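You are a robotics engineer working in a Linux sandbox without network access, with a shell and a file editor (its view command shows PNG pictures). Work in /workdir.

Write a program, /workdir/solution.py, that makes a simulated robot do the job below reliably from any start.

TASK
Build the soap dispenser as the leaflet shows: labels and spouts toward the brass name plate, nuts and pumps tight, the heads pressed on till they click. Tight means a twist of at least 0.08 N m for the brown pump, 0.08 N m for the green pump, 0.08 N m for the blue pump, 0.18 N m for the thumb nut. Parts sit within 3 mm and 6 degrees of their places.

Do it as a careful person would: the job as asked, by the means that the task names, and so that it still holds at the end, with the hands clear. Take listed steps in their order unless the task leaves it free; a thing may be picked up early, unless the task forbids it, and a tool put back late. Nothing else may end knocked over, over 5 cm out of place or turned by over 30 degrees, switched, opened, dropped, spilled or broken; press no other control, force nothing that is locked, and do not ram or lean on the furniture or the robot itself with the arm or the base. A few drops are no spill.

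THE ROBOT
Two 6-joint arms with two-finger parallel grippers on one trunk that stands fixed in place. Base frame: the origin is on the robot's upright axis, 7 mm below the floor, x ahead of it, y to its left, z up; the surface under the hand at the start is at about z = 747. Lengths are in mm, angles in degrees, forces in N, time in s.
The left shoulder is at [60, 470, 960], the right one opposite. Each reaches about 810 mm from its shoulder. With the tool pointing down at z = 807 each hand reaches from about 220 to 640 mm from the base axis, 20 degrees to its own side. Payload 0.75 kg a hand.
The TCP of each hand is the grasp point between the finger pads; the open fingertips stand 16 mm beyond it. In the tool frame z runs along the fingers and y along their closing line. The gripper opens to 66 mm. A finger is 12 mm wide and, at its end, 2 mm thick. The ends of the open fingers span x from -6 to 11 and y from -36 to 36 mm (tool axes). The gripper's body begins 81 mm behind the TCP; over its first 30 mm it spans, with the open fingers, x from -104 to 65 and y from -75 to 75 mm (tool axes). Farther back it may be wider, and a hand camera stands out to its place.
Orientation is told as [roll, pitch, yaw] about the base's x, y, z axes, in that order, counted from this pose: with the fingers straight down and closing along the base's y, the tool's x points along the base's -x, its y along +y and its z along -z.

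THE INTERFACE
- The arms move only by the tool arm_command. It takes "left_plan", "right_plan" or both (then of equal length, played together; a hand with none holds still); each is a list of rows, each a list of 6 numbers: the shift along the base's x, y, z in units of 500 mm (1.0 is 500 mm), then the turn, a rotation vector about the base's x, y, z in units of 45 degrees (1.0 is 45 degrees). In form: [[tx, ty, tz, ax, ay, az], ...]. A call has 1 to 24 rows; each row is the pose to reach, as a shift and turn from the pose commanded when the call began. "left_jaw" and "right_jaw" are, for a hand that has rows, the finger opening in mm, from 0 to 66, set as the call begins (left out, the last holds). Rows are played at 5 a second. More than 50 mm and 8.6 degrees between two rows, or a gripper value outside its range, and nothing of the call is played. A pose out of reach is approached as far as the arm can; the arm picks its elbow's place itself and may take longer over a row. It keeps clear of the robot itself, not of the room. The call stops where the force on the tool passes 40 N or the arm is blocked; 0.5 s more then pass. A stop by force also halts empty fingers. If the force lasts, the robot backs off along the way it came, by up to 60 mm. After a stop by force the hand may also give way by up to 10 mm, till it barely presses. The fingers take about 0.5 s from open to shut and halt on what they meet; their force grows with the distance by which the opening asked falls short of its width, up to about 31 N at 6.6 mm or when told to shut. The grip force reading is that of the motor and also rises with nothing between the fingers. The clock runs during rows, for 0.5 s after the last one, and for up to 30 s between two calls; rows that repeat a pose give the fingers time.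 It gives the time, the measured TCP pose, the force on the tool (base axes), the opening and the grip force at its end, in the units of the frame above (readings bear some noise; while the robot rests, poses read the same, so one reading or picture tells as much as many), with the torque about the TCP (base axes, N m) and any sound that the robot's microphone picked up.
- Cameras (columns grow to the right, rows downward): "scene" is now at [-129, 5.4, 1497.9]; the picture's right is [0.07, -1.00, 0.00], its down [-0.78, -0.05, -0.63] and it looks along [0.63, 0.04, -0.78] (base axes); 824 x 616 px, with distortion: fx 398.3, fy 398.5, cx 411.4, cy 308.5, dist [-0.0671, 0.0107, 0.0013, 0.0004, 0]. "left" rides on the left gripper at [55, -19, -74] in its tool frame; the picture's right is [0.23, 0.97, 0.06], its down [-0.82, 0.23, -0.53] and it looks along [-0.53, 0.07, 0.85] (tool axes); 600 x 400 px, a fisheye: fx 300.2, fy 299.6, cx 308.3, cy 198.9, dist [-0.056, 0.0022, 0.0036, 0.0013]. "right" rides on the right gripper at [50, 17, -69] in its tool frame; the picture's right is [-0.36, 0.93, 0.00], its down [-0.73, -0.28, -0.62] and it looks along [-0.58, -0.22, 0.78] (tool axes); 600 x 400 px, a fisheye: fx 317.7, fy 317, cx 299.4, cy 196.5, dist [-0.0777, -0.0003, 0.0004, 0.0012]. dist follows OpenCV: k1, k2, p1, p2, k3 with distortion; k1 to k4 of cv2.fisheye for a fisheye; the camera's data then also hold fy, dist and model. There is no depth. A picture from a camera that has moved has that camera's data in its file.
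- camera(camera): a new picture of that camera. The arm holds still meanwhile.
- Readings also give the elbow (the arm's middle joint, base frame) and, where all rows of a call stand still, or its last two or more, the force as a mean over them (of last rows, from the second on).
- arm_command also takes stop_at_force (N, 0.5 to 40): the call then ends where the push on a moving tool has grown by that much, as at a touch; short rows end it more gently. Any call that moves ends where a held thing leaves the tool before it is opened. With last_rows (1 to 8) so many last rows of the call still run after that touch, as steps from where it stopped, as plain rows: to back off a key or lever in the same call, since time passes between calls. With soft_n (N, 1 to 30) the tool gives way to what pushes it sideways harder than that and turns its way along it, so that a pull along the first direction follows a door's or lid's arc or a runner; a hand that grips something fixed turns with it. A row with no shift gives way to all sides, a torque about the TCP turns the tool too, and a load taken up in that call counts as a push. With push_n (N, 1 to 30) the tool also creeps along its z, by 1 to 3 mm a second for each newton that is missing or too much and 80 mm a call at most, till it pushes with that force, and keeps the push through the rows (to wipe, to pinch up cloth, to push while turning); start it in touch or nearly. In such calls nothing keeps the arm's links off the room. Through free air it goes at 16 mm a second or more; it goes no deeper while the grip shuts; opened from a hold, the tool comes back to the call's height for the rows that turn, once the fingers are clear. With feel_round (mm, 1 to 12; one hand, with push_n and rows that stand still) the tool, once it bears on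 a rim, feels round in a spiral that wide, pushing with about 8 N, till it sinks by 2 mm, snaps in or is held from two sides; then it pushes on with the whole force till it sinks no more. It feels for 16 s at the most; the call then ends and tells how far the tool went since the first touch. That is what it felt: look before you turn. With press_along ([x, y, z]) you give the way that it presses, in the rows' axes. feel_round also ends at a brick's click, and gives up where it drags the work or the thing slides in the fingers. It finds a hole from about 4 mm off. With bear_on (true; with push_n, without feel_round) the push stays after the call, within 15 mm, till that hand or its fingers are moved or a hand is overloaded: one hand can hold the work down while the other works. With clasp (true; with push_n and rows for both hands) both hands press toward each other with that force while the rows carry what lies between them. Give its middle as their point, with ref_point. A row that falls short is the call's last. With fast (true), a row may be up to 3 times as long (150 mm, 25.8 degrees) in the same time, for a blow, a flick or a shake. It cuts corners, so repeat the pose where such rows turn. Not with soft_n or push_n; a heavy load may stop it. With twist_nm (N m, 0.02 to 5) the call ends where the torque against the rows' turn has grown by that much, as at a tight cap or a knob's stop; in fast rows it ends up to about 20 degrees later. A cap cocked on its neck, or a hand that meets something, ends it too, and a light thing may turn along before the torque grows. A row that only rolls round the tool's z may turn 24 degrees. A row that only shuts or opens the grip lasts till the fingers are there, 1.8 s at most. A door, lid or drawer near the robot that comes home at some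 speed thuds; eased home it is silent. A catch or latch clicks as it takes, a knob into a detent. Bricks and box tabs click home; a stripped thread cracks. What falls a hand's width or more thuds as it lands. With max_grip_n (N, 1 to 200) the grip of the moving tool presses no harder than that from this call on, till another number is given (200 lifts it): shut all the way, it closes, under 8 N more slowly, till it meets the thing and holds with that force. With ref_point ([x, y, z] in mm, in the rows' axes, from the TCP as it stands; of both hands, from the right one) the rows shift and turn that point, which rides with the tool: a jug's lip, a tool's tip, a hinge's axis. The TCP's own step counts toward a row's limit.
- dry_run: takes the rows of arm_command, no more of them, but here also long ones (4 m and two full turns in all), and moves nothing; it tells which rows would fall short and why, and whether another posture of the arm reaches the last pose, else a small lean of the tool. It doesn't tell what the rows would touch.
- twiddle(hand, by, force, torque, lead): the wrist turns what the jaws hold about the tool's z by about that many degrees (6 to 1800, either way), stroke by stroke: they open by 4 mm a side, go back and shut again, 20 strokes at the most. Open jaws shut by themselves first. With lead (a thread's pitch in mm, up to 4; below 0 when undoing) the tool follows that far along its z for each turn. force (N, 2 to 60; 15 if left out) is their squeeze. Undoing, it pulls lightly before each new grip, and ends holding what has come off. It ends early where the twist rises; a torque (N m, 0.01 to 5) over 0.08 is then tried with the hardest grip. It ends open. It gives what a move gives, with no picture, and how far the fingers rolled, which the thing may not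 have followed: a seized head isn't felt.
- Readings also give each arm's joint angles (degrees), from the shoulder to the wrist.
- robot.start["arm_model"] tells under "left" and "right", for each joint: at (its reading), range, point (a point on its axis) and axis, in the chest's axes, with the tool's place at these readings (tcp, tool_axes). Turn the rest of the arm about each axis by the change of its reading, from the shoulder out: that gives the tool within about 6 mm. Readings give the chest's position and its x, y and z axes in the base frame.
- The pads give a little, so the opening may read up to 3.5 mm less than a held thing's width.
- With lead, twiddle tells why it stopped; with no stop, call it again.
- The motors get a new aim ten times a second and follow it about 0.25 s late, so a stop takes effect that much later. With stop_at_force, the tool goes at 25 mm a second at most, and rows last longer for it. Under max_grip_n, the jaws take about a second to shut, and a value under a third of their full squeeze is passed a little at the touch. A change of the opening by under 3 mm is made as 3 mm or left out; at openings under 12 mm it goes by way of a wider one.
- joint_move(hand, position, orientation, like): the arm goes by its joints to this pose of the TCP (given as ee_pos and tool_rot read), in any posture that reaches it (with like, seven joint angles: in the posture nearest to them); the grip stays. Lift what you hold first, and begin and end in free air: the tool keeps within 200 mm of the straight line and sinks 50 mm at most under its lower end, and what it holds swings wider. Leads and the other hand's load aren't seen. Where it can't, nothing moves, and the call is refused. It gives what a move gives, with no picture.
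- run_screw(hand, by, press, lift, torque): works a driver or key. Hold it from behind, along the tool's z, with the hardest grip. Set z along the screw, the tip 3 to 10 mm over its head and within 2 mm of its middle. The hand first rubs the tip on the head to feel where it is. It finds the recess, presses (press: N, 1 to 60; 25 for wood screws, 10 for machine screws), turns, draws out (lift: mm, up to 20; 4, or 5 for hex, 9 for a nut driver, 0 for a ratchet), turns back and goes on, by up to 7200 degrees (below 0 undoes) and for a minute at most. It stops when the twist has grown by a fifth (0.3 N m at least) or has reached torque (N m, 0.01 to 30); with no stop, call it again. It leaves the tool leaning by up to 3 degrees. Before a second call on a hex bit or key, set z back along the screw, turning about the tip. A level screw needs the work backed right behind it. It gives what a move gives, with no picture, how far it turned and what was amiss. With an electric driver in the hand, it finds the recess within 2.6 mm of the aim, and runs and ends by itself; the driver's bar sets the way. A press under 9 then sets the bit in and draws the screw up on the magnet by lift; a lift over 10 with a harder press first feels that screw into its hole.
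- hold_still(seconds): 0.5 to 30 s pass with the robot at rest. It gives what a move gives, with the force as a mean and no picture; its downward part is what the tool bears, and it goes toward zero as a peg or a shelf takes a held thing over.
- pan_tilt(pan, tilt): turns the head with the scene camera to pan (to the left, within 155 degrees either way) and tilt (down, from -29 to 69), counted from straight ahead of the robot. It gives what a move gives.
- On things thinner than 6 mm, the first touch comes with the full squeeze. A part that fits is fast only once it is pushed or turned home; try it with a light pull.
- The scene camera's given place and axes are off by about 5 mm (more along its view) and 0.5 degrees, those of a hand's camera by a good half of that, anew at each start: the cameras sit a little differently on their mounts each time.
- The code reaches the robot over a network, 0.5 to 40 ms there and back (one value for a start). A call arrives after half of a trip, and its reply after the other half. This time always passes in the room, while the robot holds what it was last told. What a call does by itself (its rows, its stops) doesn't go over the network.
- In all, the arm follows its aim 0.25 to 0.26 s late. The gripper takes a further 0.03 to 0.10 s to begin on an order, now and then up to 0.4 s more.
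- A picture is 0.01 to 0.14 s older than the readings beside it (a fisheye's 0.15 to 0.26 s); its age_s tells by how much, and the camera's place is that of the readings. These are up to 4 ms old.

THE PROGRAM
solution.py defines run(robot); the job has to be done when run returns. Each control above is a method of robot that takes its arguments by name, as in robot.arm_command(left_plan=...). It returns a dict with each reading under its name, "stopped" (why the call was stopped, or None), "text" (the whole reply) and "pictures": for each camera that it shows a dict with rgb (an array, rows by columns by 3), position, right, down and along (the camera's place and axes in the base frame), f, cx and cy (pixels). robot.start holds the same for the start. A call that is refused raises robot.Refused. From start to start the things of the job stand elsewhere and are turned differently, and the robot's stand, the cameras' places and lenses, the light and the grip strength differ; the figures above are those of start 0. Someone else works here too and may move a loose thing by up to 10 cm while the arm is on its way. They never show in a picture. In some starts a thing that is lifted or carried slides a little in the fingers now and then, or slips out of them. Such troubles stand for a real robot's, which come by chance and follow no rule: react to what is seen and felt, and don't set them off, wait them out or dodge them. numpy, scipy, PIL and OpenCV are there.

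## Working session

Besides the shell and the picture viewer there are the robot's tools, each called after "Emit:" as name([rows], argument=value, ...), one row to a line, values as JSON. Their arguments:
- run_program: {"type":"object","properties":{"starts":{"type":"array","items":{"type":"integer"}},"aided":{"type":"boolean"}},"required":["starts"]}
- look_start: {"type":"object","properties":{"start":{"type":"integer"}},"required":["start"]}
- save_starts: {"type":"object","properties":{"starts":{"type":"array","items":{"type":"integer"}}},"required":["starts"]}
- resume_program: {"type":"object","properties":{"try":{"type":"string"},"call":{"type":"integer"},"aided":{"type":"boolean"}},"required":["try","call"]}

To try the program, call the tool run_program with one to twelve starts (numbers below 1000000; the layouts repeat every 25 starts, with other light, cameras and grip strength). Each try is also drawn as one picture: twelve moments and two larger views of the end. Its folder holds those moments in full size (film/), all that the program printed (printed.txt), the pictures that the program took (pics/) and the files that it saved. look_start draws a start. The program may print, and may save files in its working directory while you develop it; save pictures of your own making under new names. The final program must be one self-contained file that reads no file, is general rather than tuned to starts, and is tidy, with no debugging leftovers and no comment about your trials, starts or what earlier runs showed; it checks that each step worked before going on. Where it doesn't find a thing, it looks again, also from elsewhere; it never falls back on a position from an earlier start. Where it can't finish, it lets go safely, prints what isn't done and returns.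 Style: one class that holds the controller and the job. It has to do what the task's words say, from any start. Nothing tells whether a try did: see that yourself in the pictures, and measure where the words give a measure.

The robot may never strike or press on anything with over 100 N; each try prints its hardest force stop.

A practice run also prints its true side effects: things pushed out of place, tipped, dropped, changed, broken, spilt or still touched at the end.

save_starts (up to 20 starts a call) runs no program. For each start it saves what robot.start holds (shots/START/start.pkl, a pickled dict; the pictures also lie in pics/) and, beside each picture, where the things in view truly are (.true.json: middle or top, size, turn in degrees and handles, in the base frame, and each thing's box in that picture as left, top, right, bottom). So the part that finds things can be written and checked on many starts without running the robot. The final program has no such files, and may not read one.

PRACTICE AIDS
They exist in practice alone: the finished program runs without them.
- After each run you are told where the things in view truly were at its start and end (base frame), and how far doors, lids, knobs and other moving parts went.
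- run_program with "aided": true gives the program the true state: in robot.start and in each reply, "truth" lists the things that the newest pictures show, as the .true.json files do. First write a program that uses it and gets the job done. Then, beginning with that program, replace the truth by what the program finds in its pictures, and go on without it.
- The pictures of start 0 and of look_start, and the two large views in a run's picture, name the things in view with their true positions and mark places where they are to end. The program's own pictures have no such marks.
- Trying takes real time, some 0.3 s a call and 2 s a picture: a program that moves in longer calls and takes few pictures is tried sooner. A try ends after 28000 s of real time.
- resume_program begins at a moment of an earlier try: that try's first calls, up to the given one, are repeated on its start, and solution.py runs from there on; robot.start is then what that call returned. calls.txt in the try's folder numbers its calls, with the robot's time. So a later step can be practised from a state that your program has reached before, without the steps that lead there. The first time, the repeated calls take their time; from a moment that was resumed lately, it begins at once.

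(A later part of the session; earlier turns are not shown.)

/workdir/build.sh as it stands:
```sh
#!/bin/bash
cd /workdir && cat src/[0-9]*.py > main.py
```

```bash
cd /workdir && cat src/80_job.py; cat dev/wrap.py ex/common.py ex/job.py
```

```text
    # Bringing the base within reach. The hands have to come straight down on it.

    def stretch(self, poses):
        """The longest span from shoulder to wrist that the work takes, for each pose of the base."""
        wrists = carry(poses, np.r_[grid(POCKETS, [0], [230]), grid(POSTS, [0], [190])] + Z * HAND)
        return np.min([length(wrists - arm.root.pose[:3, 3]) for arm in self.arms], 0).max(-1)

    def dragged(self, handle, step):
        """The poses that the base trails through when a point on its long axis is pulled."""
        track = [self.base.pose @ shift(X * handle)]
        for _ in range(6):
            swerve = np.cross(track[-1][:3, 0] * handle, step) / (handle ** 2 + GYRATION ** 2)
            track.append(nudge(track[-1], np.r_[step, np.degrees(swerve)] / 6))
        return track @ shift(-X * handle)

    def in_way(self, thing, track):
        gaps = clearance(FINISHED, carry(invert(track), hull(thing, thing.pose)[:, :3])).min(-1)
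        return gaps.min() < min(16, gaps[0] - 3)

    def hindrance(self, thing, solids):
        """The cost of taking a thing past these solids and the room's own."""
        return self.access(thing, np.r_[self.obstacles(*self.things[1:]), solids])

    def stuck(self):
        """The parts that can't be cleared away while the base stands where it does."""
        return [self.bar] + [part for part in self.loose_parts()
                             if self.hindrance(part, self.solids(self.base, 3)) > 9]

    def choose_drag(self):
        """The easiest drag of the base to where it leaves room for everything else."""
        drags = grid(range(-300, 301, 15), range(-300, 301, 15), [0], (0, *POSTS))
        fixed, stuck = self.obstacles(self.base, *self.loose_parts())[1:], self.stuck()
        corners, top, best = hull(self.base, ROOM)[:, :3], self.table_edge(), Record(cost=np.inf)
        wanted = [thing for thing in stuck if self.hindrance(thing, self.deck) < 15]
        for *step, handle in drags[np.argsort(length(drags[:, :3]))]:
            track = self.dragged(handle, step)
            stretch, points = self.stretch(track[-1]), carry(track, corners)
            cost = any(step) + length(step) / 100 + max(stretch - 575, 0) / 12
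            if cost >= best.cost or stretch > (588 if any(step) else 594):
                continue
            room = clearance(fixed, points).min(-1)
            overhang = np.mean(clearance(top, points) > CELL / 2, -1)
            if (room.min() < min(14, room[0] - 3) or overhang[-1] > max(overhang[0], 0.25)
                    or any(self.in_way(thing, track) for thing in stuck + [self.stand])):
                continue
            cost += any(step) * (3 * np.exp(-room[-1] / 20) + 6 * overhang[-1])
            cost += sum(self.in_way(part, track) for part in self.loose_parts())
            if cost < best.cost:
                cost += sum(min(self.onward(part, part.pose[None], track[-1]).min(), 8) * weight
                            for part, weight in zip(self.parts, (0.08, 0.08, 0.08, 0.5)))
            if cost < best.cost and all(self.hindrance(thing, placed(FINISHED, track[-1], 3)) < 15
                                        for thing in wanted):
                best = Record(handle=handle, step=np.array(step), track=track, cost=cost)
        if best.cost == np.inf:
            raise RuntimeError("there is no place within reach for the base")
        return best

    def clear_way(self, track):
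        """Moves the parts that the base would run into, or that it or the stand would wall in."""
        walls = np.r_[placed(FINISHED, self.site, 3), placed(self.stand.shape.solids, self.home, 3)]
        self.reserved = [placed(FINISHED, pose) for pose in track] + [placed(FINISHED, self.site, 15)]
        for part in without(self.loose_parts(), self.stuck()):
            if self.in_way(part, track) or self.hindrance(part, walls) > 5:
                self.set_aside(part)
        self.restore_stand()

    def slide(self, drag):
        """Drags the base, which is too heavy to lift, a stretch toward its site."""
        base, step = self.base, drag.step / np.ceil(length(drag.step) / 100)
        goal = self.dragged(drag.handle, step)[-1]
        grips = [grip for grip in base.grips if abs(grip.pose[0, 3] - drag.handle) < 55]
        move = self.plan(base, goal[None], grips)
        if not move:
            blocker = self.blocker(altered(base, grips=grips), ())
            if not blocker:
                raise RuntimeError("no hand gets at the base")
            return self.set_aside(blocker, base)
        arm, aim = move.arm, goal @ invert(self.grasp(base, move))
        start = self.tool(arm)
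        for force in range(5, 22, 4):
            if gap(aim, self.tool(arm))[:3] @ unit(step) > 4:
                self.play(arm, self.line(arm, aim, 5) + give(arm.joints, force * unit(step)))
        self.push(arm, arm.joints, 0)
        base.pose = self.dragged(drag.handle, gap(self.tool(arm), start)[:3] * (1, 1, 0))[-1]
        self.loosen(base, (4, 4, 0, 0, 0, 3))
        base.trust = 0
        arm.haven = self.tool(arm)[:3, 3] + move.way_out.shifts[-1]
        self.let_go(arm)

    def place_base(self):
        for _ in range(10):
            self.read_mark(self.base)
            drag = self.choose_drag()
            self.site = drag.track[-1]
            self.note("site", drag.handle, drag.step, drag.cost, self.stretch(self.base.pose))
            self.clear_way(drag.track)
            if not drag.step.any():
                return
            self.slide(drag)
        raise RuntimeError("the base doesn't come within reach")

    # Mounting a part

    def target(self, thing, height=0):
        """The pose this high over a part's seat, in line with the part that carries it."""
        seat = thing.seat.copy()
        if thing.support:
            level = seat[2, 3] - thing.support.seat[2, 3]
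            seat[:2, 3] = carry(thing.support.pose, Z * level)[:2]
        return self.base.pose @ shift(Z * height) @ seat

    def miss(self, thing, tip=ROOM):
        return gap(self.pose(thing) @ tip, self.target(thing) @ tip)

    def fetch(self, thing):
        """Brings a part over its seat, by way of other spots if no single grip can do that."""
        for _ in range(5):
            if not self.read_mark(self.base):
                raise LookupError("the name plate can't be made out")
            sure = self.read_mark(thing)
            self.site = self.base.pose
            move = sure and self.plan_mount(thing)
            if move:
                arm, thing.seat = move.arm, invert(self.site) @ move.goal
                self.pick(thing, move)
                over = self.holding(arm, self.target(thing, thing.fitting.rise))
                self.check_hold(arm)
                self.travel(arm, self.solve(arm, over))
                self.confirm(arm, self.base, self.site)
                return arm
            self.set_aside(thing)
        raise RuntimeError(f"no grip brings the {thing.name} to its place")

    def check_hold(self, arm):
        thing = arm.load
        stray = gap(invert(thing.pose) @ shift(11 * Z), arm.grip.pose @ shift(11 * Z))
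        if length(stray * (1, 1, 0.6, 0.5, 0.5, 0.2)) > thing.fitting.slip or not thing.trust:
            self.note("stray", stray)
            raise RuntimeError(f"the {thing.name} has slid in the fingers")

    def line_up(self, arm, gate, offset):
        """Brings the load down to a gate in shrinking steps, looking after each one."""
        def goal(height):
            return self.holding(arm, shift(offset) @ self.target(thing, gate.entry + height))
        thing = arm.load
        if self.miss(thing)[2] > gate.entry + 20:
            self.settle(arm, goal(20), 3, 10)
        for _ in range(9):
            self.look(arm)
            self.check_hold(arm)
            *sideways, height = self.miss(thing, gate.tip)[:3] - offset - Z * gate.entry
            self.note("line", np.r_[sideways, height], self.miss(thing)[3:])
            if height < -3 or (height < 5.5 and length(sideways) < gate.tolerance):
                return
            if height < 4:
                self.trim(arm, goal(height), thing.pose @ gate.tip)
            else:
                self.glide(arm, goal(max(0.55 * height, 2.5)), 3)

    def lower(self, arm, height, offset=0 * Z):
        goal = self.holding(arm, shift(offset) @ self.target(arm.load, height))
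        return self.play(arm, self.line(arm, goal, 2))

    def sink(self, arm, gate, offset):
        """Lowers the load into a gate, and tells whether it went in.

        A head takes a light push. A nut hardly sinks, but its thread may seize it with a jerk.
        """
        thing = arm.load
        stopped = self.lower(arm, gate.entry - gate.depth, offset)
        if thing.kind == "head":
            self.press(arm, thing, (12, 15))
        if thing.fast or (thing.kind == "nut" and stopped):
            return True
        self.look(arm)
        miss = self.miss(thing, gate.tip)
        self.note("sunk", miss, self.reading[f"{arm.name}_force"])
        if thing.kind == "nut" and length(miss[:2]) < 1.6:
            return miss[2] < gate.entry + 2
        return (miss[2] < gate.entry - gate.depth / 2 and length(miss[:2]) < 3 + 2 * gate.tolerance
                and length(miss[3:5]) < 9)

    def press(self, arm, thing, forces):
        """Pushes a head down ever harder till it clicks. Tells whether it gave way instead."""
        clicks, joints, start = self.clicks, arm.joints, self.tool(arm)
        for force in forces:
            self.push(arm, joints, force)
            self.note("push", force, self.reading[f"{arm.name}_force"], self.tool(arm)[:3, 3])
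            thing.fast, gone = self.clicks > clicks, length(gap(self.tool(arm), start)[:3]) > 11
            if thing.fast or gone:
                break
        self.push(arm, arm.joints, 0)
        return gone and not thing.fast

    def draw_back(self, arm, gate):
        """Lifts the load out of a gate, and tells whether it came. A caught nut or head doesn't."""
        before = self.tool(arm)
        self.play(arm, self.line(arm, shift(11 * Z) @ before, 3))
        self.note("pulled", gap(self.tool(arm), before), self.reading[f"{arm.name}_force"])
        if gate.depth < 5 and gap(self.tool(arm), before)[2] < 3:
            self.push(arm, arm.joints, 0)
            return False
        self.glide(arm, self.holding(arm, self.target(arm.load, gate.entry + 15)), 4)
        return True

    def mount(self, thing):
        """Puts a part on its seat. Further tries vary the aim where the camera is least sure."""
        arm = self.fetch(thing)
        away = unit(gap(self.pose(thing), self.tool(arm) @ arm.camera.pose)[:3] * (1, 1, 0))
        for gate in thing.fitting.gates:
            for distance in (0, 0, 1.2, -1.2, 2.4, -2.4):
                offset = distance * (away + self.random.normal(0, 0.3) * np.cross(Z, away))
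                self.line_up(arm, gate, offset)
                if self.sink(arm, gate, offset) or not self.draw_back(arm, gate):
                    break
            else:
                raise RuntimeError(f"the {thing.name} won't go in")
        if gate.depth > 5:
            self.lower(arm, thing.fitting.rest)
        elif thing.kind == "head" and not thing.fast:
            self.press(arm, thing, (16, 20, 24))
        self.leave(arm)

    def leave(self, arm, doubt=1):
        """Lets go of a part in its place."""
        thing = arm.load
        rest = invert(self.base.pose) @ self.target(thing, thing.fitting.rest * (not thing.fast))
        self.jolt(1)
        self.release(arm, rest, doubt * np.array([1, 1, 1, 0.5, 0.5, 5]), self.base)

    # Fastening a part

    def over(self, arm, thing, level):
        """The tool pose, at its present roll, with the pads on a part's axis at this level."""
        axis = self.target(thing) @ shift(Z * (level + 11))
        axis[:2, 3] = carry(self.pose(thing), 8 * Z)[:2]
        return axis @ turn(Z, heading((invert(axis) @ self.tool(arm))[:3, 1]) - 90) @ DOWN

    def come_over(self, thing, jaw):
        """Brings the handier arm upright over a mounted part."""
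        tool = self.target(thing, 75) @ DOWN
        postures = [np.r_[self.solve(arm, tool)[:5], 0] for arm in self.arms]
        choice = np.argmin(strain(np.array(postures)) + [arm.parked / 2 for arm in self.arms])
        arm, joints = self.arms[choice], postures[choice]
        arm.grip, joints[5] = thing.grips[0], arm.joints[5]
        self.travel(arm, joints, jaw)
        self.confirm(arm, thing, self.pose(thing))
        return arm

    def twist(self, arm):
        return -np.dot(self.reading[f"{arm.name}_wrist_torque"], self.read_tool(arm.name)[:3, 2])

    def torque_up(self, arm, torque):
        """Turns on in small steps, well past the torque or till the part begins to roll out of
        the fingers, and tells the highest twist."""
        twists, opening = [0], max(self.opening(arm), arm.grip.width - 2.5)
        while (len(twists) < 22 and arm.joints[5] < 172 and self.opening(arm) > opening - 1
               and np.mean(twists[-2:]) < torque + 0.11):
            self.roll(arm, arm.joints[5] + arm.lag[5] + 1.5, 2)
            twists.append(self.twist(arm))
        self.note("twists", (1000 * np.array(twists)).astype(int), arm.joints[5])
        self.jolt(2)
        return np.convolve(twists, (0.5, 0.5)).max()

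    def tighten(self, thing):
        """Screws a nut or pump down stroke by stroke, till it is tight.

        Once it is snug, it is taken nearer the middle of the pads, off the wrist's axis.
        """
        fitting, arm = thing.fitting, self.come_over(thing, thing.grips[0].jaw)
        height, twist = np.clip(self.miss(thing)[2], 0, fitting.rest), 0
        self.settle(arm, self.over(arm, thing, height + 28), 2)
        for _ in range(int(1.5 * fitting.rest / fitting.pitch) + 3):
            self.roll(arm, -STROKE)
            self.confirm(arm, thing, self.pose(thing))
            height = np.clip(self.miss(thing)[2], 0, fitting.rest)
            aside = shift(-2.5 * X * (twist > 0.12))
            self.settle(arm, self.over(arm, thing, height + 8.5) @ aside, 1, 4)
            self.shut(arm, thing)
            self.push(arm, arm.joints, 4)
            start = arm.joints[5]
            stopped = twist > 0.12 or self.roll(arm, STROKE, 14, fitting.pitch, twist_nm=0.1)
            self.note("stroke", height, arm.joints[5], stopped, self.miss(thing), self.opening(arm))
            sunk = min(height, fitting.pitch * (arm.joints[5] - start) / 360)
            thing.pose = shift(-Z * sunk) @ thing.pose
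            self.loosen(thing, (0.3, 0.3, 0.6 * fitting.pitch, 0, 0, 0))
            self.jolt(0.5)
            twist = self.torque_up(arm, fitting.torque) if stopped else 0
            thing.fast = twist > fitting.torque + 0.07
            if thing.fast:
                return self.let_go(arm)
            self.jaw(arm, arm.grip.jaw)
        raise RuntimeError(f"the {thing.name} doesn't come tight")

    def press_home(self, thing):
        """Presses a stiff head on with the shut fingertips."""
        arm = self.come_over(thing, 30)
        for level in (55, 45):
            self.settle(arm, self.over(arm, thing, level) @ shift(-3.6 * X), 1, 5)
            self.look(arm)
        self.jaw(arm, 6)
        self.play(arm, self.line(arm, self.over(arm, thing, 30) @ shift(-3.6 * X), 2))
        if self.press(arm, thing, range(12, 41, 4)):
            self.lose(thing)
        self.loosen(thing, (0.5, 0.5, 8, 1, 1, 2))
        self.jolt(2)
        self.retreat(arm)
        self.let_go(arm)
        if not thing.fast:
            raise RuntimeError(f"the {thing.name} didn't click")

    def straighten(self, thing):
        """Turns a head on its stem till the spout points toward the name plate."""
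        arm = self.come_over(thing, thing.grips[0].jaw)
        askew = heading((invert(self.pose(thing)) @ self.tool(arm))[:3, 1])
        self.roll(arm, (arm.joints[5] + askew + 90) % 180 - 90)
        for level in (45, 30):
            self.settle(arm, self.over(arm, thing, level), 2)
            self.confirm(arm, thing, self.pose(thing))
        self.settle(arm, self.over(arm, thing, 9), 1, 4)
        self.shut(arm, thing)
        start = arm.joints[5]
        self.roll(arm, np.clip(start + self.miss(thing)[5], -STROKE, STROKE), 5)
        thing.pose = thing.pose @ turn(Z, start - arm.joints[5])
        self.loosen(thing, self.freedom(thing))
        self.let_go(arm)

    def present(self, thing):
        """Whether a mounted part is still there. One that didn't show is looked at anew."""
        fits = [thing.fit]
        while len(fits) < 5 and thing.fit <= GOOD_FIT:
            self.examine(thing)
            fits.append(thing.fit)
        thing.trust = max(thing.trust, *fits) if max(fits) > POOR_FIT + 0.1 else 0
        return thing.trust > 0

    def seated(self, thing):
        distance, angle = departure(thing, self.pose(thing), self.target(thing, 1))
        self.note("seated", thing, self.miss(thing), int(100 * thing.fit), int(100 * thing.trust))
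        return distance < 3 + thing.fast and angle < 6

    def install(self, thing):
        self.find(self.base)
        if self.stretch(self.base.pose) > 599:
            self.place_base()
        if thing.mounted and not self.present(thing):
            self.lose(thing)
        in_place = self.engaged if thing.fitting.rest else self.seated
        if not thing.mounted or not (thing.fast or in_place(thing)):
            self.mount(thing)
        if thing.fitting.pitch and not thing.fast:
            self.tighten(thing)
        elif thing.kind == "head" and not thing.fast:
            self.press_home(thing)
        for _ in range(3):
            if thing.kind == "head" and self.present(thing) and abs(self.miss(thing)[5]) > 2.5:
                self.straighten(thing)
        thing.done = self.present(thing) and self.seated(thing)
        if not thing.done:
            self.loosen(thing, 2 * self.freedom(thing))
            self.examine(thing)
            thing.done = self.present(thing) and self.seated(thing)
        if not thing.done and not (thing.fast and thing.trust):
            raise RuntimeError(f"the {thing.name} doesn't sit in its place")

    # The job

    def lose(self, thing):
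        """Takes a thing to have fallen, and to lie somewhere below where it was."""
        place = shift(self.pose(thing)[:3, 3] * (1, 1, 0))
        self.assume(thing, self.table.pose @ place @ thing.rests[0], (30, 30, 1, 1, 1, 15),
                    under=self.table)
        thing.trust, thing.upset, thing.fast = 0, 1, False
        thing.votes[:] = 0

    def engaged(self, thing):
        """Whether a part is down on its seat, where a thread may have caught it."""
        miss = self.miss(thing)
        return thing.fitting and length(miss[:2]) < 5 and miss[2] < thing.fitting.rest + 4

    def recover(self):
        """Gets the hands free and clear after a mishap."""
        for arm in self.arms:
            if arm.grip and (arm.load or not arm.parked):
                thing = arm.load
                self.push(arm, arm.joints, 0)
                self.jolt(3)
                empty = self.opening(arm) < 4.5
                if thing and empty and length(self.miss(thing)[:2]) > 12:
                    self.lose(thing)
                    arm.load = None
                elif thing and (empty or self.engaged(thing)):
                    self.leave(arm, 3)
                if not arm.load:
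                    self.jaw(arm, arm.grip.jaw)
                self.retreat(arm)
                self.look(arm)
                if arm.load:
                    self.set_aside(arm.load)

    def attempt(self, step, *arguments):
        """Does a step, starting it afresh after a mishap, and tells whether it worked."""
        for self.mishaps in range(9):
            try:
                if self.mishaps:
                    self.recover()
                step(*arguments)
                return True
            except (RuntimeError, LookupError, ValueError, self.robot.Refused) as trouble:
                print(f"Trouble: {trouble}")
                self.note("trouble")
        return False

    def build(self):
        if (self.home is not None or self.attempt(self.survey)) and (
                any(part.mounted for part in self.parts) or self.attempt(self.place_base)):
            for part in self.parts:
                if part.done:
                    continue
                self.note("begin", part)
                if not self.attempt(self.install, part):
                    break
        for step in (self.recover, self.restore_stand, self.overview):
            self.attempt(step)
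        missing = [part.name for part in self.parts if not part.done]
        print("Not done: " + ", ".join(missing) if missing else "The dispenser is built.")


def run(robot):
    Dispenser(robot).build()


# ---- development wrapper (not part of the final program)
import sys, pickle, time, os, traceback
sys.path.insert(0, '/workdir/dev')
np.set_printoptions(precision=1, suppress=True, linewidth=200)


class Counter:
    def __init__(s, robot, n=0):
        s.r, s.n, s.start, s.Refused, s.truth, s.log = robot, n, robot.start, robot.Refused, {}, []
        s.keep(robot.start)

    def keep(s, o):
        s.seen = o.get('truth', [])
        for t in s.seen:
            key = t['name']
            if 'nut' in key:
                old = [k for k in s.truth if 'nut' in k]
                old.sort(key=lambda k: length(np.subtract(s.truth[k]['centre'], t['centre'])))
                key = 'nut%d' % len(old) if not old or (len(old) < 2 and length(np.subtract(s.truth[old[0]]['centre'], t['centre'])) > 20) else old[0]
            s.truth[key] = t

    def __getattr__(s, name):
        if name.startswith('__'): raise AttributeError(name)
        def f(**k):
            o = getattr(s.r, name)(**k); s.n += 1; s.keep(o)
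            s.log.append((s.n, name, {a: b for a, b in k.items()}, {a: b for a, b in o.items() if a != 'pictures'}))
            if o.get('stopped'): print(f'[{s.n}] {name} stopped:', o['stopped'])
            snd = [l for l in o.get('text', '').split('\n') if 'sound' in l or 'heard' in l]
            if snd: print(f'[{s.n}]', *snd)
            return o
        return f


class Dev(Dispenser):
    def say(s, *a):
        print(f'[{s.robot.n}]', *[np.round(x, 1) if isinstance(x, (float, np.floating)) else x for x in a])

    def note(s, w, *a):
        import util
        if w == 'look':
            v = a[0]; nm = v.arm.name if v.arm else 'scene'
            os.makedirs('o', exist_ok=True)
            cv2.imwrite(f'o/{s.robot.n:04d}.jpg', util.overlay(s, v, 1.5), [cv2.IMWRITE_JPEG_QUALITY, 85])
            pickle.dump((s.robot.n, nm, v.pose, {t.name: s.pose(t) for t in s.known()}, [(s.tool(a), s.opening(a)) for a in s.arms], (v.arm.camera if v.arm else s.scene).tint, s.deck_contrast), open('looks.pkl', 'ab'))
            s.say(nm, ' '.join(f"{util.short(t)}{'?' * (not t.trust)}{t.fit * 100:.0f}" for t in s.known() if t.fit or not t.trust))
        elif w == 'seek':
            if a[2] > .4: s.say('  seek', a[0].name, a[1][:3, 3].round(), (100 * np.array(a[2:])).astype(int))
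        elif w == 'begin':
            s.say('BEGIN', a[0].name, 't', s.reading['t']); s.save(util.short(a[0])[:-1])
        elif w == 'trouble':
            s.troubles = getattr(s, 'troubles', 0) + 1; assert s.troubles < 14 and s.reading['t'] < 3300
            s.say('TROUBLE', ' < '.join(f.name for f in traceback.extract_tb(sys.exc_info()[2])[:0:-1])); s.save(f'trouble{s.robot.n}')
        elif w == 'jump':
            s.say('  jump', a[0].name, np.array(a[2:]))
        else:
            s.say(w, *[x.name if hasattr(x, 'name') else x for x in a])
            t = a[0] if w == 'seated' else ([x.load for x in s.arms if x.load] + [None])[0] if w in ('sunk', 'pressed', 'line') else None
            if t and s.robot.truth: s.say('   truly', s.truly(t))

    def report(s):
        import util
        m, med, E = util.compare(s, list(s.robot.truth.values()))
        s.say('errors', m, 'median', med, ' '.join(f'{util.short(t)}{e}' for t, e in E if abs(e).max() > 2.5))

    def truly(s, t):
        import util
        T = list(s.robot.truth.values()); B = util.true_pose([u for u in T if 'base' in u['name']][0])
        B[:3, :3] = s.base.pose[:3, :3] if length(gap(B, s.base.pose)[3:]) < 1.5 else B[:3, :3]
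        c = [u for u in T + s.robot.seen if util.kind_of(u['name']) == t.kind and util.colour_of(u['name']) in (None, t.paint)]
        u = min(c, key=lambda u: length(util.true_pose(u)[:3, 3] - s.pose(t)[:3, 3]))
        g = gap(invert(B) @ util.true_pose(u), t.seat); m = {'nut': 1e-9, 'pump': 1e-9, 'bar': 180}.get(t.kind, 360)
        return np.r_[g[:3], u['tilt'], (g[5] + m / 2) % m - m / 2]

    def verdict(s):
        import util
        E = [(t, s.truly(t)) for t in s.parts if t.mounted]
        s.say('VERDICT', sum(t.done for t in s.parts), 'done', 'worst', np.max([[length(e[:3]), length(e[3:])] for t, e in E] + [[0, 0]], 0), ' '.join(f'{util.short(t)}{e}' for t, e in E if length(e[:3]) > 2.2 or length(e[3:]) > 3.5))

    def save(s, name):
        r, s.robot = s.robot, None
        rd, s.reading = s.reading, {k: v for k, v in s.reading.items() if k not in ('pictures', 'truth')}
        pickle.dump((r.n, r.truth, vars(s)), open(f'{name}.pkl', 'wb'))
        s.robot, s.reading = r, rd
        s.say('checkpoint', name)


def run(robot):
    t0 = time.time(); out, sys.stdout = sys.stdout, open('dev.txt', 'w', buffering=1)
    if RESUME:
        n, truth, state = pickle.load(open(RESUME, 'rb'))
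        d = Dev.__new__(Dev); vars(d).update(state); d.robot = Counter(robot, n); d.robot.truth = truth
        import util; util.upgrade(d)
    else:
        d = Dev(Counter(robot)); pickle.dump(robot.start, open('start.pkl', 'wb'))
    try:
        experiment(d)
    except Exception:
        traceback.print_exc(file=sys.stdout); d.save('crash')
    pickle.dump(d.robot.log, open('log.pkl', 'wb'))
    print('calls', d.robot.n, 'real', round(time.time() - t0), 'sim', d.reading['t'], 'cpu', round(time.process_time())); sys.stdout = out
def tr(d,name):
    return [(t['centre'],t['yaw'],t['tilt']) for t in d.robot.seen if t['name']==name]
def state(d,a,txt=''):
    r=d.reading; d.say(txt,'t',r['t'],'F',r[a.name+'_force'],'T',r[a.name+'_wrist_torque'],'open',r[a.name+'_opening'])
def extra(d):
    d.say([l for l in d.reading['text'].split('\n') if not l.startswith(('left','right','chest','head','t:'))])
def experiment(d):
    d.build()
    if d.robot.truth: d.verdict()
```

```bash
cd /workdir && ./e <<'E'
sub('src/80_job.py', "for step in (self.recover, self.restore_stand, self.overview):", "for step in (self.recover, self.overview, self.restore_stand, self.overview):")
E
./build.sh; cat dry.sh; cat dev/util.py | head -150; ls dev
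```

```text
#!/bin/bash
cd /workdir; ./build.sh; export OMP_NUM_THREADS=1 OPENBLAS_NUM_THREADS=1
python dev/dry.py ${1:-0} $(seq 0 2 24) > /tmp/a.txt 2>&1 &  python dev/dry.py ${1:-0} $(seq 1 2 24) > /tmp/b.txt 2>&1; wait; cat /tmp/a.txt /tmp/b.txt | sort -n > /tmp/dry.txt
import sys; sys.path.insert(0,'/workdir')
from main import *
import pickle,json,os,glob,time
np.set_printoptions(precision=2,suppress=True,linewidth=200)
def rtool(o,h):
    T=shift(o[h+'_ee_pos']); T[:3,:3]=Rotation.from_euler('xyz',o[h+'_tool_rot'],degrees=True).as_matrix(); return T@DOWN
def kind_of(n):
    for k,v in [('base','base'),('bottle','bottle'),('lock','bar'),('nut','nut'),('head','head'),('stand','stand'),('pump','pump'),('rest','rest'),('leaflet','leaflet')]:
        if k in n: return v
def colour_of(n): return {'brown':BROWN,'green':GREEN,'blue':BLUE}.get(n.split()[0])
def true_pose(t,yaw=None):
    k=kind_of(t['name']); c=np.array(t['centre']); z=c[2]-t['size'][2]/2; yaw=t['yaw'] if yaw is None else yaw
    if k=='pump' and t['tilt']>45: return shift(c)@turn(Z,yaw)@turn(Y,90)@shift(Z*31)
    if k=='pump': return shift(c+Z*31)
    return shift([c[0],c[1],z])@turn(Z,yaw)@shift(Y*11.5*(k=='head'))
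def shot_truth(i):
    out={}
    for c in ['scene','left','right']:
        for t in json.load(open(f'/workdir/shots/{i}/pics/000_{c}.true.json'))['things']:
            if kind_of(t['name']): out[(t['name'],tuple(t['centre']))]=t
    return list(out.values())
def shape_of(t):
    k=kind_of(t['name']); c=colour_of(t['name'])
    return dict(base=make_base,bar=make_bar,stand=make_stand,nut=make_nut,bottle=lambda:make_bottle(c),pump=lambda:make_pump(c),head=lambda:make_head(c),leaflet=make_leaflet)[k]()
PAL=np.array([(150,190,210),(255,255,255),(255,0,255),(110,80,80),(0,0,0),(0,255,255),(0,140,255),(0,0,180),(0,180,0),(255,60,0)],np.uint8)
def paintmap(v):
    im=PAL[np.where(v.paints[TABLE]>0,0,v.paints.argmax(0))]; im[(v.paints[BROWN]>0)&(v.paints[WOOD]>0)]=(80,80,255); im[v.paints.max(0)<=0]=(128,128,128); return im
def overlay(d,v,S=1.5,gamma=.75):
    im=cv2.resize((255*(v.image[...,::-1]/255)**gamma).astype(np.uint8),None,fx=S,fy=S,interpolation=cv2.INTER_CUBIC)
    for t in d.known():
        P=d.pose(t); b=visible(v,t.shape,P,d.screens(v,t))
        if not len(b.edges): continue
        uv=trace(v,b.edges,P)[1]
        for p in uv: cv2.circle(im,tuple(((p+.5)*S*16-8).astype(int)),12,(0,0,255) if not t.trust else (0,255,255),-1,cv2.LINE_AA,4)
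        cv2.putText(im,f'{t.fit:.2f}',tuple((uv.min(0)*S).astype(int)),0,.4,(255,0,255))
    return im
def compare(d,truth,shiftz=True):
    out=[]; E=[]
    for t in d.things:
        c=[u for u in truth if kind_of(u['name'])==t.kind and (t.kind=='nut' or colour_of(u['name']) in(None,t.paint))]
        if not c: continue
        if not t.found: out.append(f'{t.name}:MISSING'); continue
        P=d.pose(t); c.sort(key=lambda u:length(np.array(u['centre'])-P[:3,3])); u=c[0]
        if t.kind=='pump': e=np.r_[carry(P,-31*Z)-u['centre'],0]
        elif t.kind=='leaflet': e=np.r_[carry(P,[0,96.5,132.5])-u['centre'],(heading(P[:3,0])-u['yaw']+180)%360-180]
        else:
            g=gap(P,true_pose(u)); m={'nut':1e-9,'bar':180,'stand':180}.get(t.kind,360); e=np.r_[g[:3],(g[5]+m/2)%m-m/2]
        E.append((t,e))
    med=np.median([e[:3] for t,e in E],0) if E else 0
    return out,med,[(t,e-np.r_[med,0]) for t,e in E]
def short(t):
    w=t.name.split(); return {'brown':'r','green':'g','blue':'b','first':'1','second':'2'}.get(w[0],'')+{'bottle':'B','pump':'P','head':'H','nut':'N','leaflet':'lf','base':'base','stand':'st','bar':'bar'}[w[-1]]+':'
def upgrade(d):
    new=Dispenser(Record(start=pickle.load(open('/workdir/shots/0/start.pkl','rb'))))
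    for a,b in zip(d.frames+d.arms,new.frames+new.arms):
        for k,v in vars(b).items():
            if k not in vars(a) or k in('grips','shape','fitting','places','rests','twins'): setattr(a,k,v)
    for k,v in vars(new).items(): vars(d).setdefault(k,v)
    if d.deck_contrast is None: d.deck_contrast=np.array([-0.059,0.189,-0.971])
    d.parts=d.bottles+[d.bar]+d.nuts+d.pumps+d.heads
    for b,p,h in zip(d.bottles,d.pumps,d.heads): p.support,h.support=b,p
    if d.home is None and d.ceiling==70:
        d.home=d.stand.pose; d.fixtures=np.r_[d.fixtures,placed(BAR_REST,d.bar.pose)]
        for t in d.things: t.trust=t.trust or .7
def load(path):
    n,truth,state=pickle.load(open(path if path[0]=='/' else f'/workdir/runs/{path}','rb'))
    d=Dispenser.__new__(Dispenser); vars(d).update(state); upgrade(d)
    return d,truth
def topmap(d,path='/workdir/v/a.png',extra=(),S=.8):
    W,H=int(1500*S),int(900*S); im=np.full((H,W,3),255,np.uint8)
    px=lambda p:(int((750-p[1])*S),int((900-p[0])*S))
    for c,b in zip(d.cells,d.bare): cv2.circle(im,px(c),int(7*S),(200,235,245) if b>.3 else (200,200,200) if b<-.3 else (245,245,245),-1)
    for a in d.arms: cv2.circle(im,px(a.shoulder[:3,3]),int(555*S),(0,200,0)); cv2.circle(im,px(a.shoulder[:3,3]),8,(0,0,0),-1); cv2.circle(im,px(d.tool(a)[:3,3]),6,(0,0,255),2)
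    for t in d.known():
        P=d.pose(t); sk=t.shape.skin; pts=carry(P,sk[:,:3])
        for i in np.argsort(pts[:,2]): cv2.circle(im,px(pts[i]),2,[int(v) for v in PAL[int(sk[i,7])]*.9],-1)
        cv2.putText(im,short(t),px(P[:3,3]),0,.4,(0,0,0))
    for p in extra: cv2.circle(im,px(p),2,(0,0,255),-1)
    cv2.imwrite(path,im)
def picture(f):
    p=json.load(open(f[:-3]+'json')); p['rgb']=cv2.imread(f)[...,::-1].copy(); return p
class Replay:
    """serves the logged replies and pictures of a run"""
    def __init__(s,run):
        s.log=pickle.load(open(f'/workdir/runs/{run}/log.pkl','rb')); s.pics=sorted(f for f in glob.glob(f'/workdir/runs/{run}/pics/*.png') if '/000_' not in f)
        s.pics.sort(key=lambda f:int(os.path.basename(f).split('_')[0]))
        k=sum(l[1]=='camera' for l in s.log); s.pics=s.pics[-k:]
        n=int(run.split('start')[1]); f=f'/workdir/runs/{run}/start.pkl'
        s.start=pickle.load(open(f if os.path.exists(f) else f'/workdir/shots/{n}/start.pkl','rb')); s.i=s.j=0
    def __getattr__(s,name):
        def f(**k):
            n,nm,kk,o=s.log[s.i]; s.i+=1
            if nm=='camera': o=dict(o,pictures={kk['camera']:picture(s.pics[s.j])}); s.j+=1
            return o
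        return f
def replay(run,cls=Dispenser,d=None,upto=1e9):
    r=Replay(run)
    if d is None: d=cls(r)
    d.robot=r
    while r.i<len(r.log) and r.log[r.i][0]<=upto:
        n,nm,k,o=r.log[r.i]; r.n=n
        if nm=='camera': d.look({a.name:a for a in d.arms}.get(k['camera']))
        else: d.call(nm)
    return d
def looks(run):
    """{call: loader} for every look of a run"""
    f=open(f'/workdir/runs/{run}/looks.pkl','rb'); L=[]
    while f.peek(1): L.append(pickle.load(f))
    pics=sorted(glob.glob(f'/workdir/runs/{run}/pics/*.png'),key=lambda f:int(os.path.basename(f).split('_')[0]))[-len(L):]
    def get(l,p):
        v=make_view(picture(p)); v.pose=l[2]; appraise(v,l[5],l[6] if len(l)>6 else np.array([-0.059,0.189,-0.971])); v.things=l[3]; v.tools=l[4]; v.cam=l[1]
        v.solids={n:placed(shape_of(dict(name=n)).solids,P,.7) for n,P in l[3].items()}
        for i,(T,o) in enumerate(l[4]): v.solids[i]=placed(join(*[moved(b,shift(Y*s*o/2)) for s,b in FINGERS.items()]).solids,T,.7)
        v.screens=lambda name:np.concatenate([s for n,s in v.solids.items() if n!=name])
        return v
    return {l[0]:(lambda l=l,p=p:get(l,p)) for l,p in zip(L,pics)}
def surveyed(i):
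    d,truth=load(sorted(glob.glob(f'/workdir/runs/*_start{i}/survey.pkl'))[-1])
    for t in d.things: t.trust=.7
    for a in d.arms: vars(a).setdefault('stiction',np.ones(6))
    return d
__pycache__
ba.py
ba_g.py
calls.py
cams.pkl
col.pkl
col.py
col2.py
col3.pkl
col3.py
col4.py
col5.py
col6.pkl
col6.py
col7.py
col8.py
dims.py
dry.py
ed.py
ff.py
fin.json
fin_out.json
fit.py
fr.py
geo.py
kin.py
kin2.py
models.py
moves.py
par.json
plot.py
rob.py
shotcams.pkl
t1.py
t10.py
t11.py
t12.py
t13.py
t14.py
t15.py
t15b.py
t16.py
t17.py
t18.py
t19.py
t2.py
t20.py
t21.py
t22.py
t23.py
t24.py
t25.py
t26.py
t27.py
t28.py
t29.py
t3.py
t30.py
t31.py
t32.py
t33.py
t34.py
t35.py
t36.py
t37.py
t38.py
t39.py
t4.py
t40.py
t41.py
t5.py
t6.py
t7.py
t8.py
t9.py
util.py
wrap.py
```

```bash
cd /workdir && time ./dry.sh; cat /tmp/dry.txt | cut -c1-220 | head -60
```

```text
0 OK cpu 11 moves 17 rows 3326 site0[0 0]0.4 st:r3.2 2N:r3.5 st:r0.9 rB:l1.0 gB:l0.8 bB:l1.0 bar:l1.8 1N:r3.1 2N:r6.6 rP:r3.6 gP:r3.5 bP:r5.0 bP:r3.1 rH:l1.2 gH:r3.2 gH:l1.3 bH:r3.3
1 OK cpu 18 moves 19 rows 3026 site0[-120  -45]3.4 1N:r1.9 st:r7.6 gP:r6.1 st:r2.1 base:l1.1 site0[-45 -15]1.6 base:l0.9 site-116[0 0]0.1 rB:l0.7 gB:l0.7 bB:l1.3 bar:l1.6 1N:r1.9 2N:l4.8 rP:r6.5 gP:r4.5 bP:r3.3 rH:r3.3 g
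2 OK cpu 13 moves 20 rows 3532 site-116[-15  90]2.8 st:r5.5 bP:r7.9 st:r2.6 base:l1.3 site-116[0 0]0.8 rB:l4.0 rB:l0.7 gB:l0.8 bB:l0.8 bar:l2.0 1N:r1.8 2N:r2.8 2N:l3.7 rP:r8.1 rP:r3.3 gP:r4.9 bP:r4.1 rH:r2.4 rH:l2.1 gH:r
3 OK cpu 17 moves 19 rows 3252 site-116[ 30 165]2.9 base:l0.7 site116[-45  30]1.8 base:l1.0 site-116[0 0]0.2 rB:l1.1 gB:l0.8 bB:l0.8 bar:l2.1 1N:l1.7 2N:r2.9 2N:l2.9 rP:r5.0 rP:l3.6 gP:l4.1 bP:r5.8 bP:l4.2 rH:r2.2 rH:l1.
4 OK cpu 11 moves 17 rows 2938 site-116[-15 -30]2.4 st:r5.5 rP:r6.1 bH:r4.3 st:r1.1 base:r0.8 site-116[0 0]0.1 rB:l1.0 gB:l0.8 bB:l0.7 bar:l1.7 1N:r1.8 2N:l2.0 rP:r6.0 gP:r8.1 bP:r4.1 rH:r0.9 gH:r1.3 bH:r1.8
5 OK cpu 19 moves 17 rows 3220 site0[-75  30]2.7 1N:r2.3 rP:r13.3 base:r1.2 site-116[0 0]0.8 rB:l0.8 gB:l0.8 bB:l1.8 bB:l1.1 bar:l1.6 1N:r2.0 2N:l4.7 rP:r3.3 gP:r9.3 bP:r3.9 rH:r5.6 rH:l3.7 gH:l2.5 bH:r2.9
6 OK cpu 17 moves 19 rows 3212 site116[-60  90]2.4 rP:r12.1 st:r3.4 bP:r8.3 st:r0.9 base:r0.9 site116[-30  30]1.8 base:r1.0 site-116[0 0]0.1 rB:l1.1 gB:l0.9 bB:l0.8 bar:l1.9 1N:r2.5 2N:l2.0 rP:l4.7 gP:r5.9 bP:r5.7 rH:l1.
7 OK cpu 19 moves 18 rows 3113 site0[ -30 -105]5.9 gP:r6.8 base:r1.6 site0[-15 -60]4.6 base:r1.1 site116[0 0]2.4 rB:r0.7 gB:l3.0 gB:r1.5 bB:l3.0 bB:r1.3 bar:l4.0 bar:r3.9 1N:r1.6 2N:r1.6 rP:r3.9 gP:r4.6 bP:r3.8 rH:r0.9 g
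8 OK cpu 23 moves 20 rows 3458 site0[-60 195]4.3 rB:l1.5 base:r1.6 site0[-30 120]2.5 base:l1.5 site-116[-30  45]1.8 base:l1.0 site-116[0 0]0.1 rB:l0.8 gB:l0.7 bB:l0.7 bar:l1.6 1N:r2.4 2N:r3.7 2N:l7.1 rP:r3.8 gP:r5.7 gP:l
9 OK cpu 16 moves 17 rows 3017 site116[ -60 -120]3.5 rP:l4.4 base:l0.8 site116[-30 -45]1.7 base:l0.8 site116[0 0]0.1 rB:l0.8 gB:l0.8 bB:l0.8 bar:l1.9 1N:r3.0 2N:l4.4 rP:l4.0 gP:r3.7 bP:r8.8 bP:r3.7 rH:r2.8 rH:l1.6 gH:l0.
10 OK cpu 14 moves 16 rows 2980 site0[-75  45]2.3 base:l1.2 site116[0 0]0.2 rB:l0.8 gB:l0.8 bB:l0.9 bar:l9.4 1N:r4.6 2N:r4.0 2N:l7.7 rP:l4.9 rP:l3.2 gP:r5.4 bP:r4.3 rH:r3.3 rH:l3.8 gH:r1.4 bH:l3.8
11 OK cpu 26 moves 21 rows 3384 site-116[-45  30]4.9 2N:r2.1 base:r0.9 site-116[0 0]2.1 rB:r1.5 gB:l4.9 gB:r2.5 bB:r6.7 bB:r1.2 bar:l6.2 bar:l18.3 bar:l6.2 bar:r4.1 1N:r5.9 2N:r1.5 gP:r4.9 rP:r5.1 rP:r4.4 gP:r3.0 bP:r3.5
12 OK cpu 20 moves 24 rows 3784 site0[-90  90]4.6 gB:l1.8 st:r4.1 rP:r5.1 rH:r9.8 bH:l2.3 st:r1.1 base:l2.2 site0[-30  60]2.0 base:l1.3 site-116[0 0]0.1 rB:l0.9 gB:l0.8 bB:l0.9 bar:l1.8 1N:r2.5 2N:r3.5 2N:l4.5 rP:r4.7 rP
13 OK cpu 14 moves 19 rows 3136 site116[-120   30]2.8 st:r7.3 rP:r6.0 st:r5.2 base:l1.9 site116[-45  15]2.0 base:l0.9 site-116[0 0]0.1 rB:l0.9 gB:l0.8 bB:l0.9 bar:l1.6 1N:r1.8 2N:r6.7 rP:r3.4 gP:r5.9 gP:r3.3 bP:r3.8 rH:r
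14 OK cpu 13 moves 20 rows 3346 site116[-90  45]2.9 st:r3.9 rP:r6.0 gB:l2.8 gP:l7.1 bP:r5.3 st:r1.0 base:l1.4 site0[0 0]1.1 rB:l0.9 gB:l0.9 bB:l1.0 bar:l1.8 1N:l1.8 2N:r4.1 rP:l3.6 gP:l3.1 bP:r3.7 rH:r2.0 rH:l1.2 gH:l0.8
15 OK cpu 15 moves 16 rows 2742 site0[-165   30]3.6 base:r1.7 site0[-45  45]2.2 base:l1.3 site116[0 0]0.2 rB:l0.7 gB:l1.9 gB:l0.9 bB:l1.3 bar:l1.7 1N:l5.2 2N:r2.7 rP:r3.4 gP:r3.5 bP:r9.5 rH:r1.0 gH:r1.6 bH:r11.1 bH:l4.9
16 OK cpu 14 moves 21 rows 3666 site-116[-75  30]2.7 rP:r7.0 st:r5.0 gP:r4.5 st:r0.9 base:l1.4 site0[0 0]0.8 rB:l4.4 rB:l0.8 gB:l2.0 bB:l3.1 bB:l1.4 bar:l1.8 1N:r3.1 2N:l2.9 rP:r4.6 gP:r3.5 bP:r4.0 bP:r3.2 rH:r3.8 rH:l3.
17 OK cpu 24 moves 22 rows 3578 site-116[ 90 225]4.8 gB:l1.7 base:l0.9 site-116[ 75 165]3.1 base:l0.7 site116[ 0 45]1.8 base:l0.9 site-116[0 0]0.1 rB:l0.9 gB:l0.7 bB:l0.7 bar:l1.6 1N:r3.3 2N:r4.0 2N:l4.6 rP:r4.8 rP:l3.4 
18 OK cpu 17 moves 18 rows 3028 site-116[-75 -90]4.8 st:r3.8 bP:r4.6 st:r1.5 base:l1.0 site-116[-30 -45]3.7 base:l0.8 site-116[0 0]1.5 rB:r0.9 gB:l3.6 bB:l12.0 bB:r4.1 bar:l4.1 1N:r1.9 2N:r1.9 rP:r4.4 gP:r4.4 bP:r7.7 rH:
19 OK cpu 15 moves 20 rows 3209 site116[-150  -60]3.9 rP:r7.5 st:r3.4 gP:r4.6 st:r0.9 base:r1.8 site0[-30 -30]2.9 base:r1.1 site-116[0 0]0.2 rB:l1.0 gB:l1.0 bB:l6.4 bB:r3.6 bar:l2.2 1N:r4.0 2N:r1.6 rP:r3.1 gP:r6.1 bP:r5.
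20 OK cpu 11 moves 14 rows 2580 site116[-75  45]2.7 bH:l2.0 base:l1.4 site-116[0 0]0.2 rB:l0.8 gB:l0.9 bB:l0.9 bar:l2.1 1N:r3.4 2N:l3.7 rP:l4.2 gP:r3.6 bP:l3.6 rH:l1.4 gH:l0.9 bH:l0.7
21 OK cpu 15 moves 18 rows 3278 site0[-150  -30]2.8 st:r7.1 rP:r14.0 st:r5.3 base:l1.6 site0[-75 -15]2.1 rP:r17.0 base:r1.0 site-116[0 0]0.2 rB:l1.3 gB:l1.0 bB:l1.4 bar:l1.6 1N:r1.7 2N:r3.2 rP:r4.5 gP:r3.4 bP:r6.2 rH:r1.
22 OK cpu 22 moves 23 rows 3768 site-116[-210    0]7.0 st:r5.3 rP:r8.5 gP:r7.3 rH:r3.1 st:r2.5 base:l3.8 site-116[-120   75]4.8 rH:l9.5 base:l1.7 site0[ 0 45]2.6 base:l1.1 site-116[0 0]0.1 rB:l0.8 gB:l1.7 bB:l0.8 bar:l1.
23 OK cpu 24 moves 25 rows 3850 site116[ 15 285]7.1 rB:l2.4 bB:l3.1 base:r2.2 site116[ 30 210]3.9 base:l1.7 site116[ 15 120]3.1 base:l1.0 site116[ 0 45]2.3 base:l0.9 site-116[0 0]0.2 rB:l0.7 gB:l2.4 bB:l0.7 bar:l1.7 1N:r
24 OK cpu 14 moves 16 rows 2807 site-116[ -30 -150]4.9 rH:r2.6 base:r1.9 site-116[-15 -60]3.0 base:r1.1 site-116[0 0]1.1 rB:l3.9 rB:r1.7 gB:l3.2 bB:l2.0 bar:l2.6 1N:l1.7 2N:r1.8 rP:r5.0 gP:r4.7 bP:r3.1 rH:r0.5 gH:r0.9 bH
real	3m45.397s
user	6m39.352s
sys	0m18.809s
```

```bash
cd /workdir && ls runs/039_start49 runs/039_start35 runs/039_start30 | head -90 | tr '\n' ' '; cat dev/t36.py | head -40; cat sm lg lq pt
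```

```text
runs/039_start30: 1N.pkl 2N.pkl bB.pkl bar.pkl calls.txt crash.pkl dev.txt film film.png gB.pkl log.pkl looks.pkl o pics printed.txt rB.pkl rP.pkl solution.py start.pkl trouble303.pkl trouble658.pkl trouble699.pkl trouble765.pkl trouble782.pkl trouble798.pkl trouble817.pkl trouble897.pkl trouble922.pkl trouble924.pkl trouble926.pkl trouble928.pkl trouble930.pkl  runs/039_start35: 1N.pkl 2N.pkl bB.pkl bP.pkl bar.pkl calls.txt dev.txt film film.png gB.pkl gP.pkl log.pkl looks.pkl o pics printed.txt rB.pkl rH.pkl rP.pkl solution.py start.pkl trouble1036.pkl trouble1039.pkl trouble1042.pkl trouble1045.pkl trouble1049.pkl trouble1052.pkl trouble1055.pkl trouble1058.pkl trouble679.pkl trouble843.pkl  runs/039_start49: 1N.pkl 2N.pkl bB.pkl bH.pkl bP.pkl bar.pkl calls.txt dev.txt film film.png gB.pkl gH.pkl gP.pkl log.pkl looks.pkl o pics printed.txt rB.pkl rH.pkl rP.pkl solution.py from util import *
for r in sys.argv[1:]:
    log=pickle.load(open(f'/workdir/runs/{r}/log.pkl','rb')); K=[l[0] for l in log if l[1]=='camera']
    d=replay(r,upto=K[12]); T={}
    for l in log[:K[12]]:
        for t in l[3].get('truth',[]): T[(t['name'],tuple(np.round(np.array(t['centre'])/20)))]=t
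    m,med,E=compare(d,list(T.values()))
    print(r,m,med,' '.join(f'{short(t)}{e}' for t,e in E if abs(e).max()>3.5),' '.join(f'{short(t)}{t.trust:.2f}' for t in d.things if t.trust<.65),flush=True)
#!/bin/bash
# sm run : verdicts and troubles
for d in $(ls -d runs/$1_start* | sort -V); do r=$(basename $d); echo "== $r $(grep VERDICT $d/dev.txt | tr -s ' ' | cut -c1-150) $(grep -c Traceback $d/dev.txt)"; grep -A1 '^Trouble' $d/dev.txt | grep -v '^--' | paste - - | sed -E 's/Trouble: (.*)\t(\[[0-9]+\]) TROUBLE (.*)/\2 \1 | \3/; s/; the commanded pose is now the measured one//; s/ < /</g' | uniq -c -f1 | tr -s ' ' | cut -c1-170; done
#!/bin/bash
# lg run_start [from] [to] : log without routine lines
awk -v a=${2:-0} -v b=${3:-99999} '{ if (match($0,/^\[[0-9]+\]/)) n=substr($0,2,RLENGTH-2)+0; if (n>=a && n<=b) print }' /workdir/runs/$1/dev.txt | tr -s ' ' | sed 's/; the commanded pose is now the measured one//' | cut -c1-${W:-170}
#!/bin/bash
./lg "$@" | grep -v -e ' seek ' -e checkpoint | grep -v -E '^\[[0-9]+\] (left|right|scene)'
#!/bin/bash
# pt run 'part' : the log of a part
./lq $1 | awk -v p="BEGIN $2" 'index($0,"BEGIN"){on=index($0,p)} on'
```

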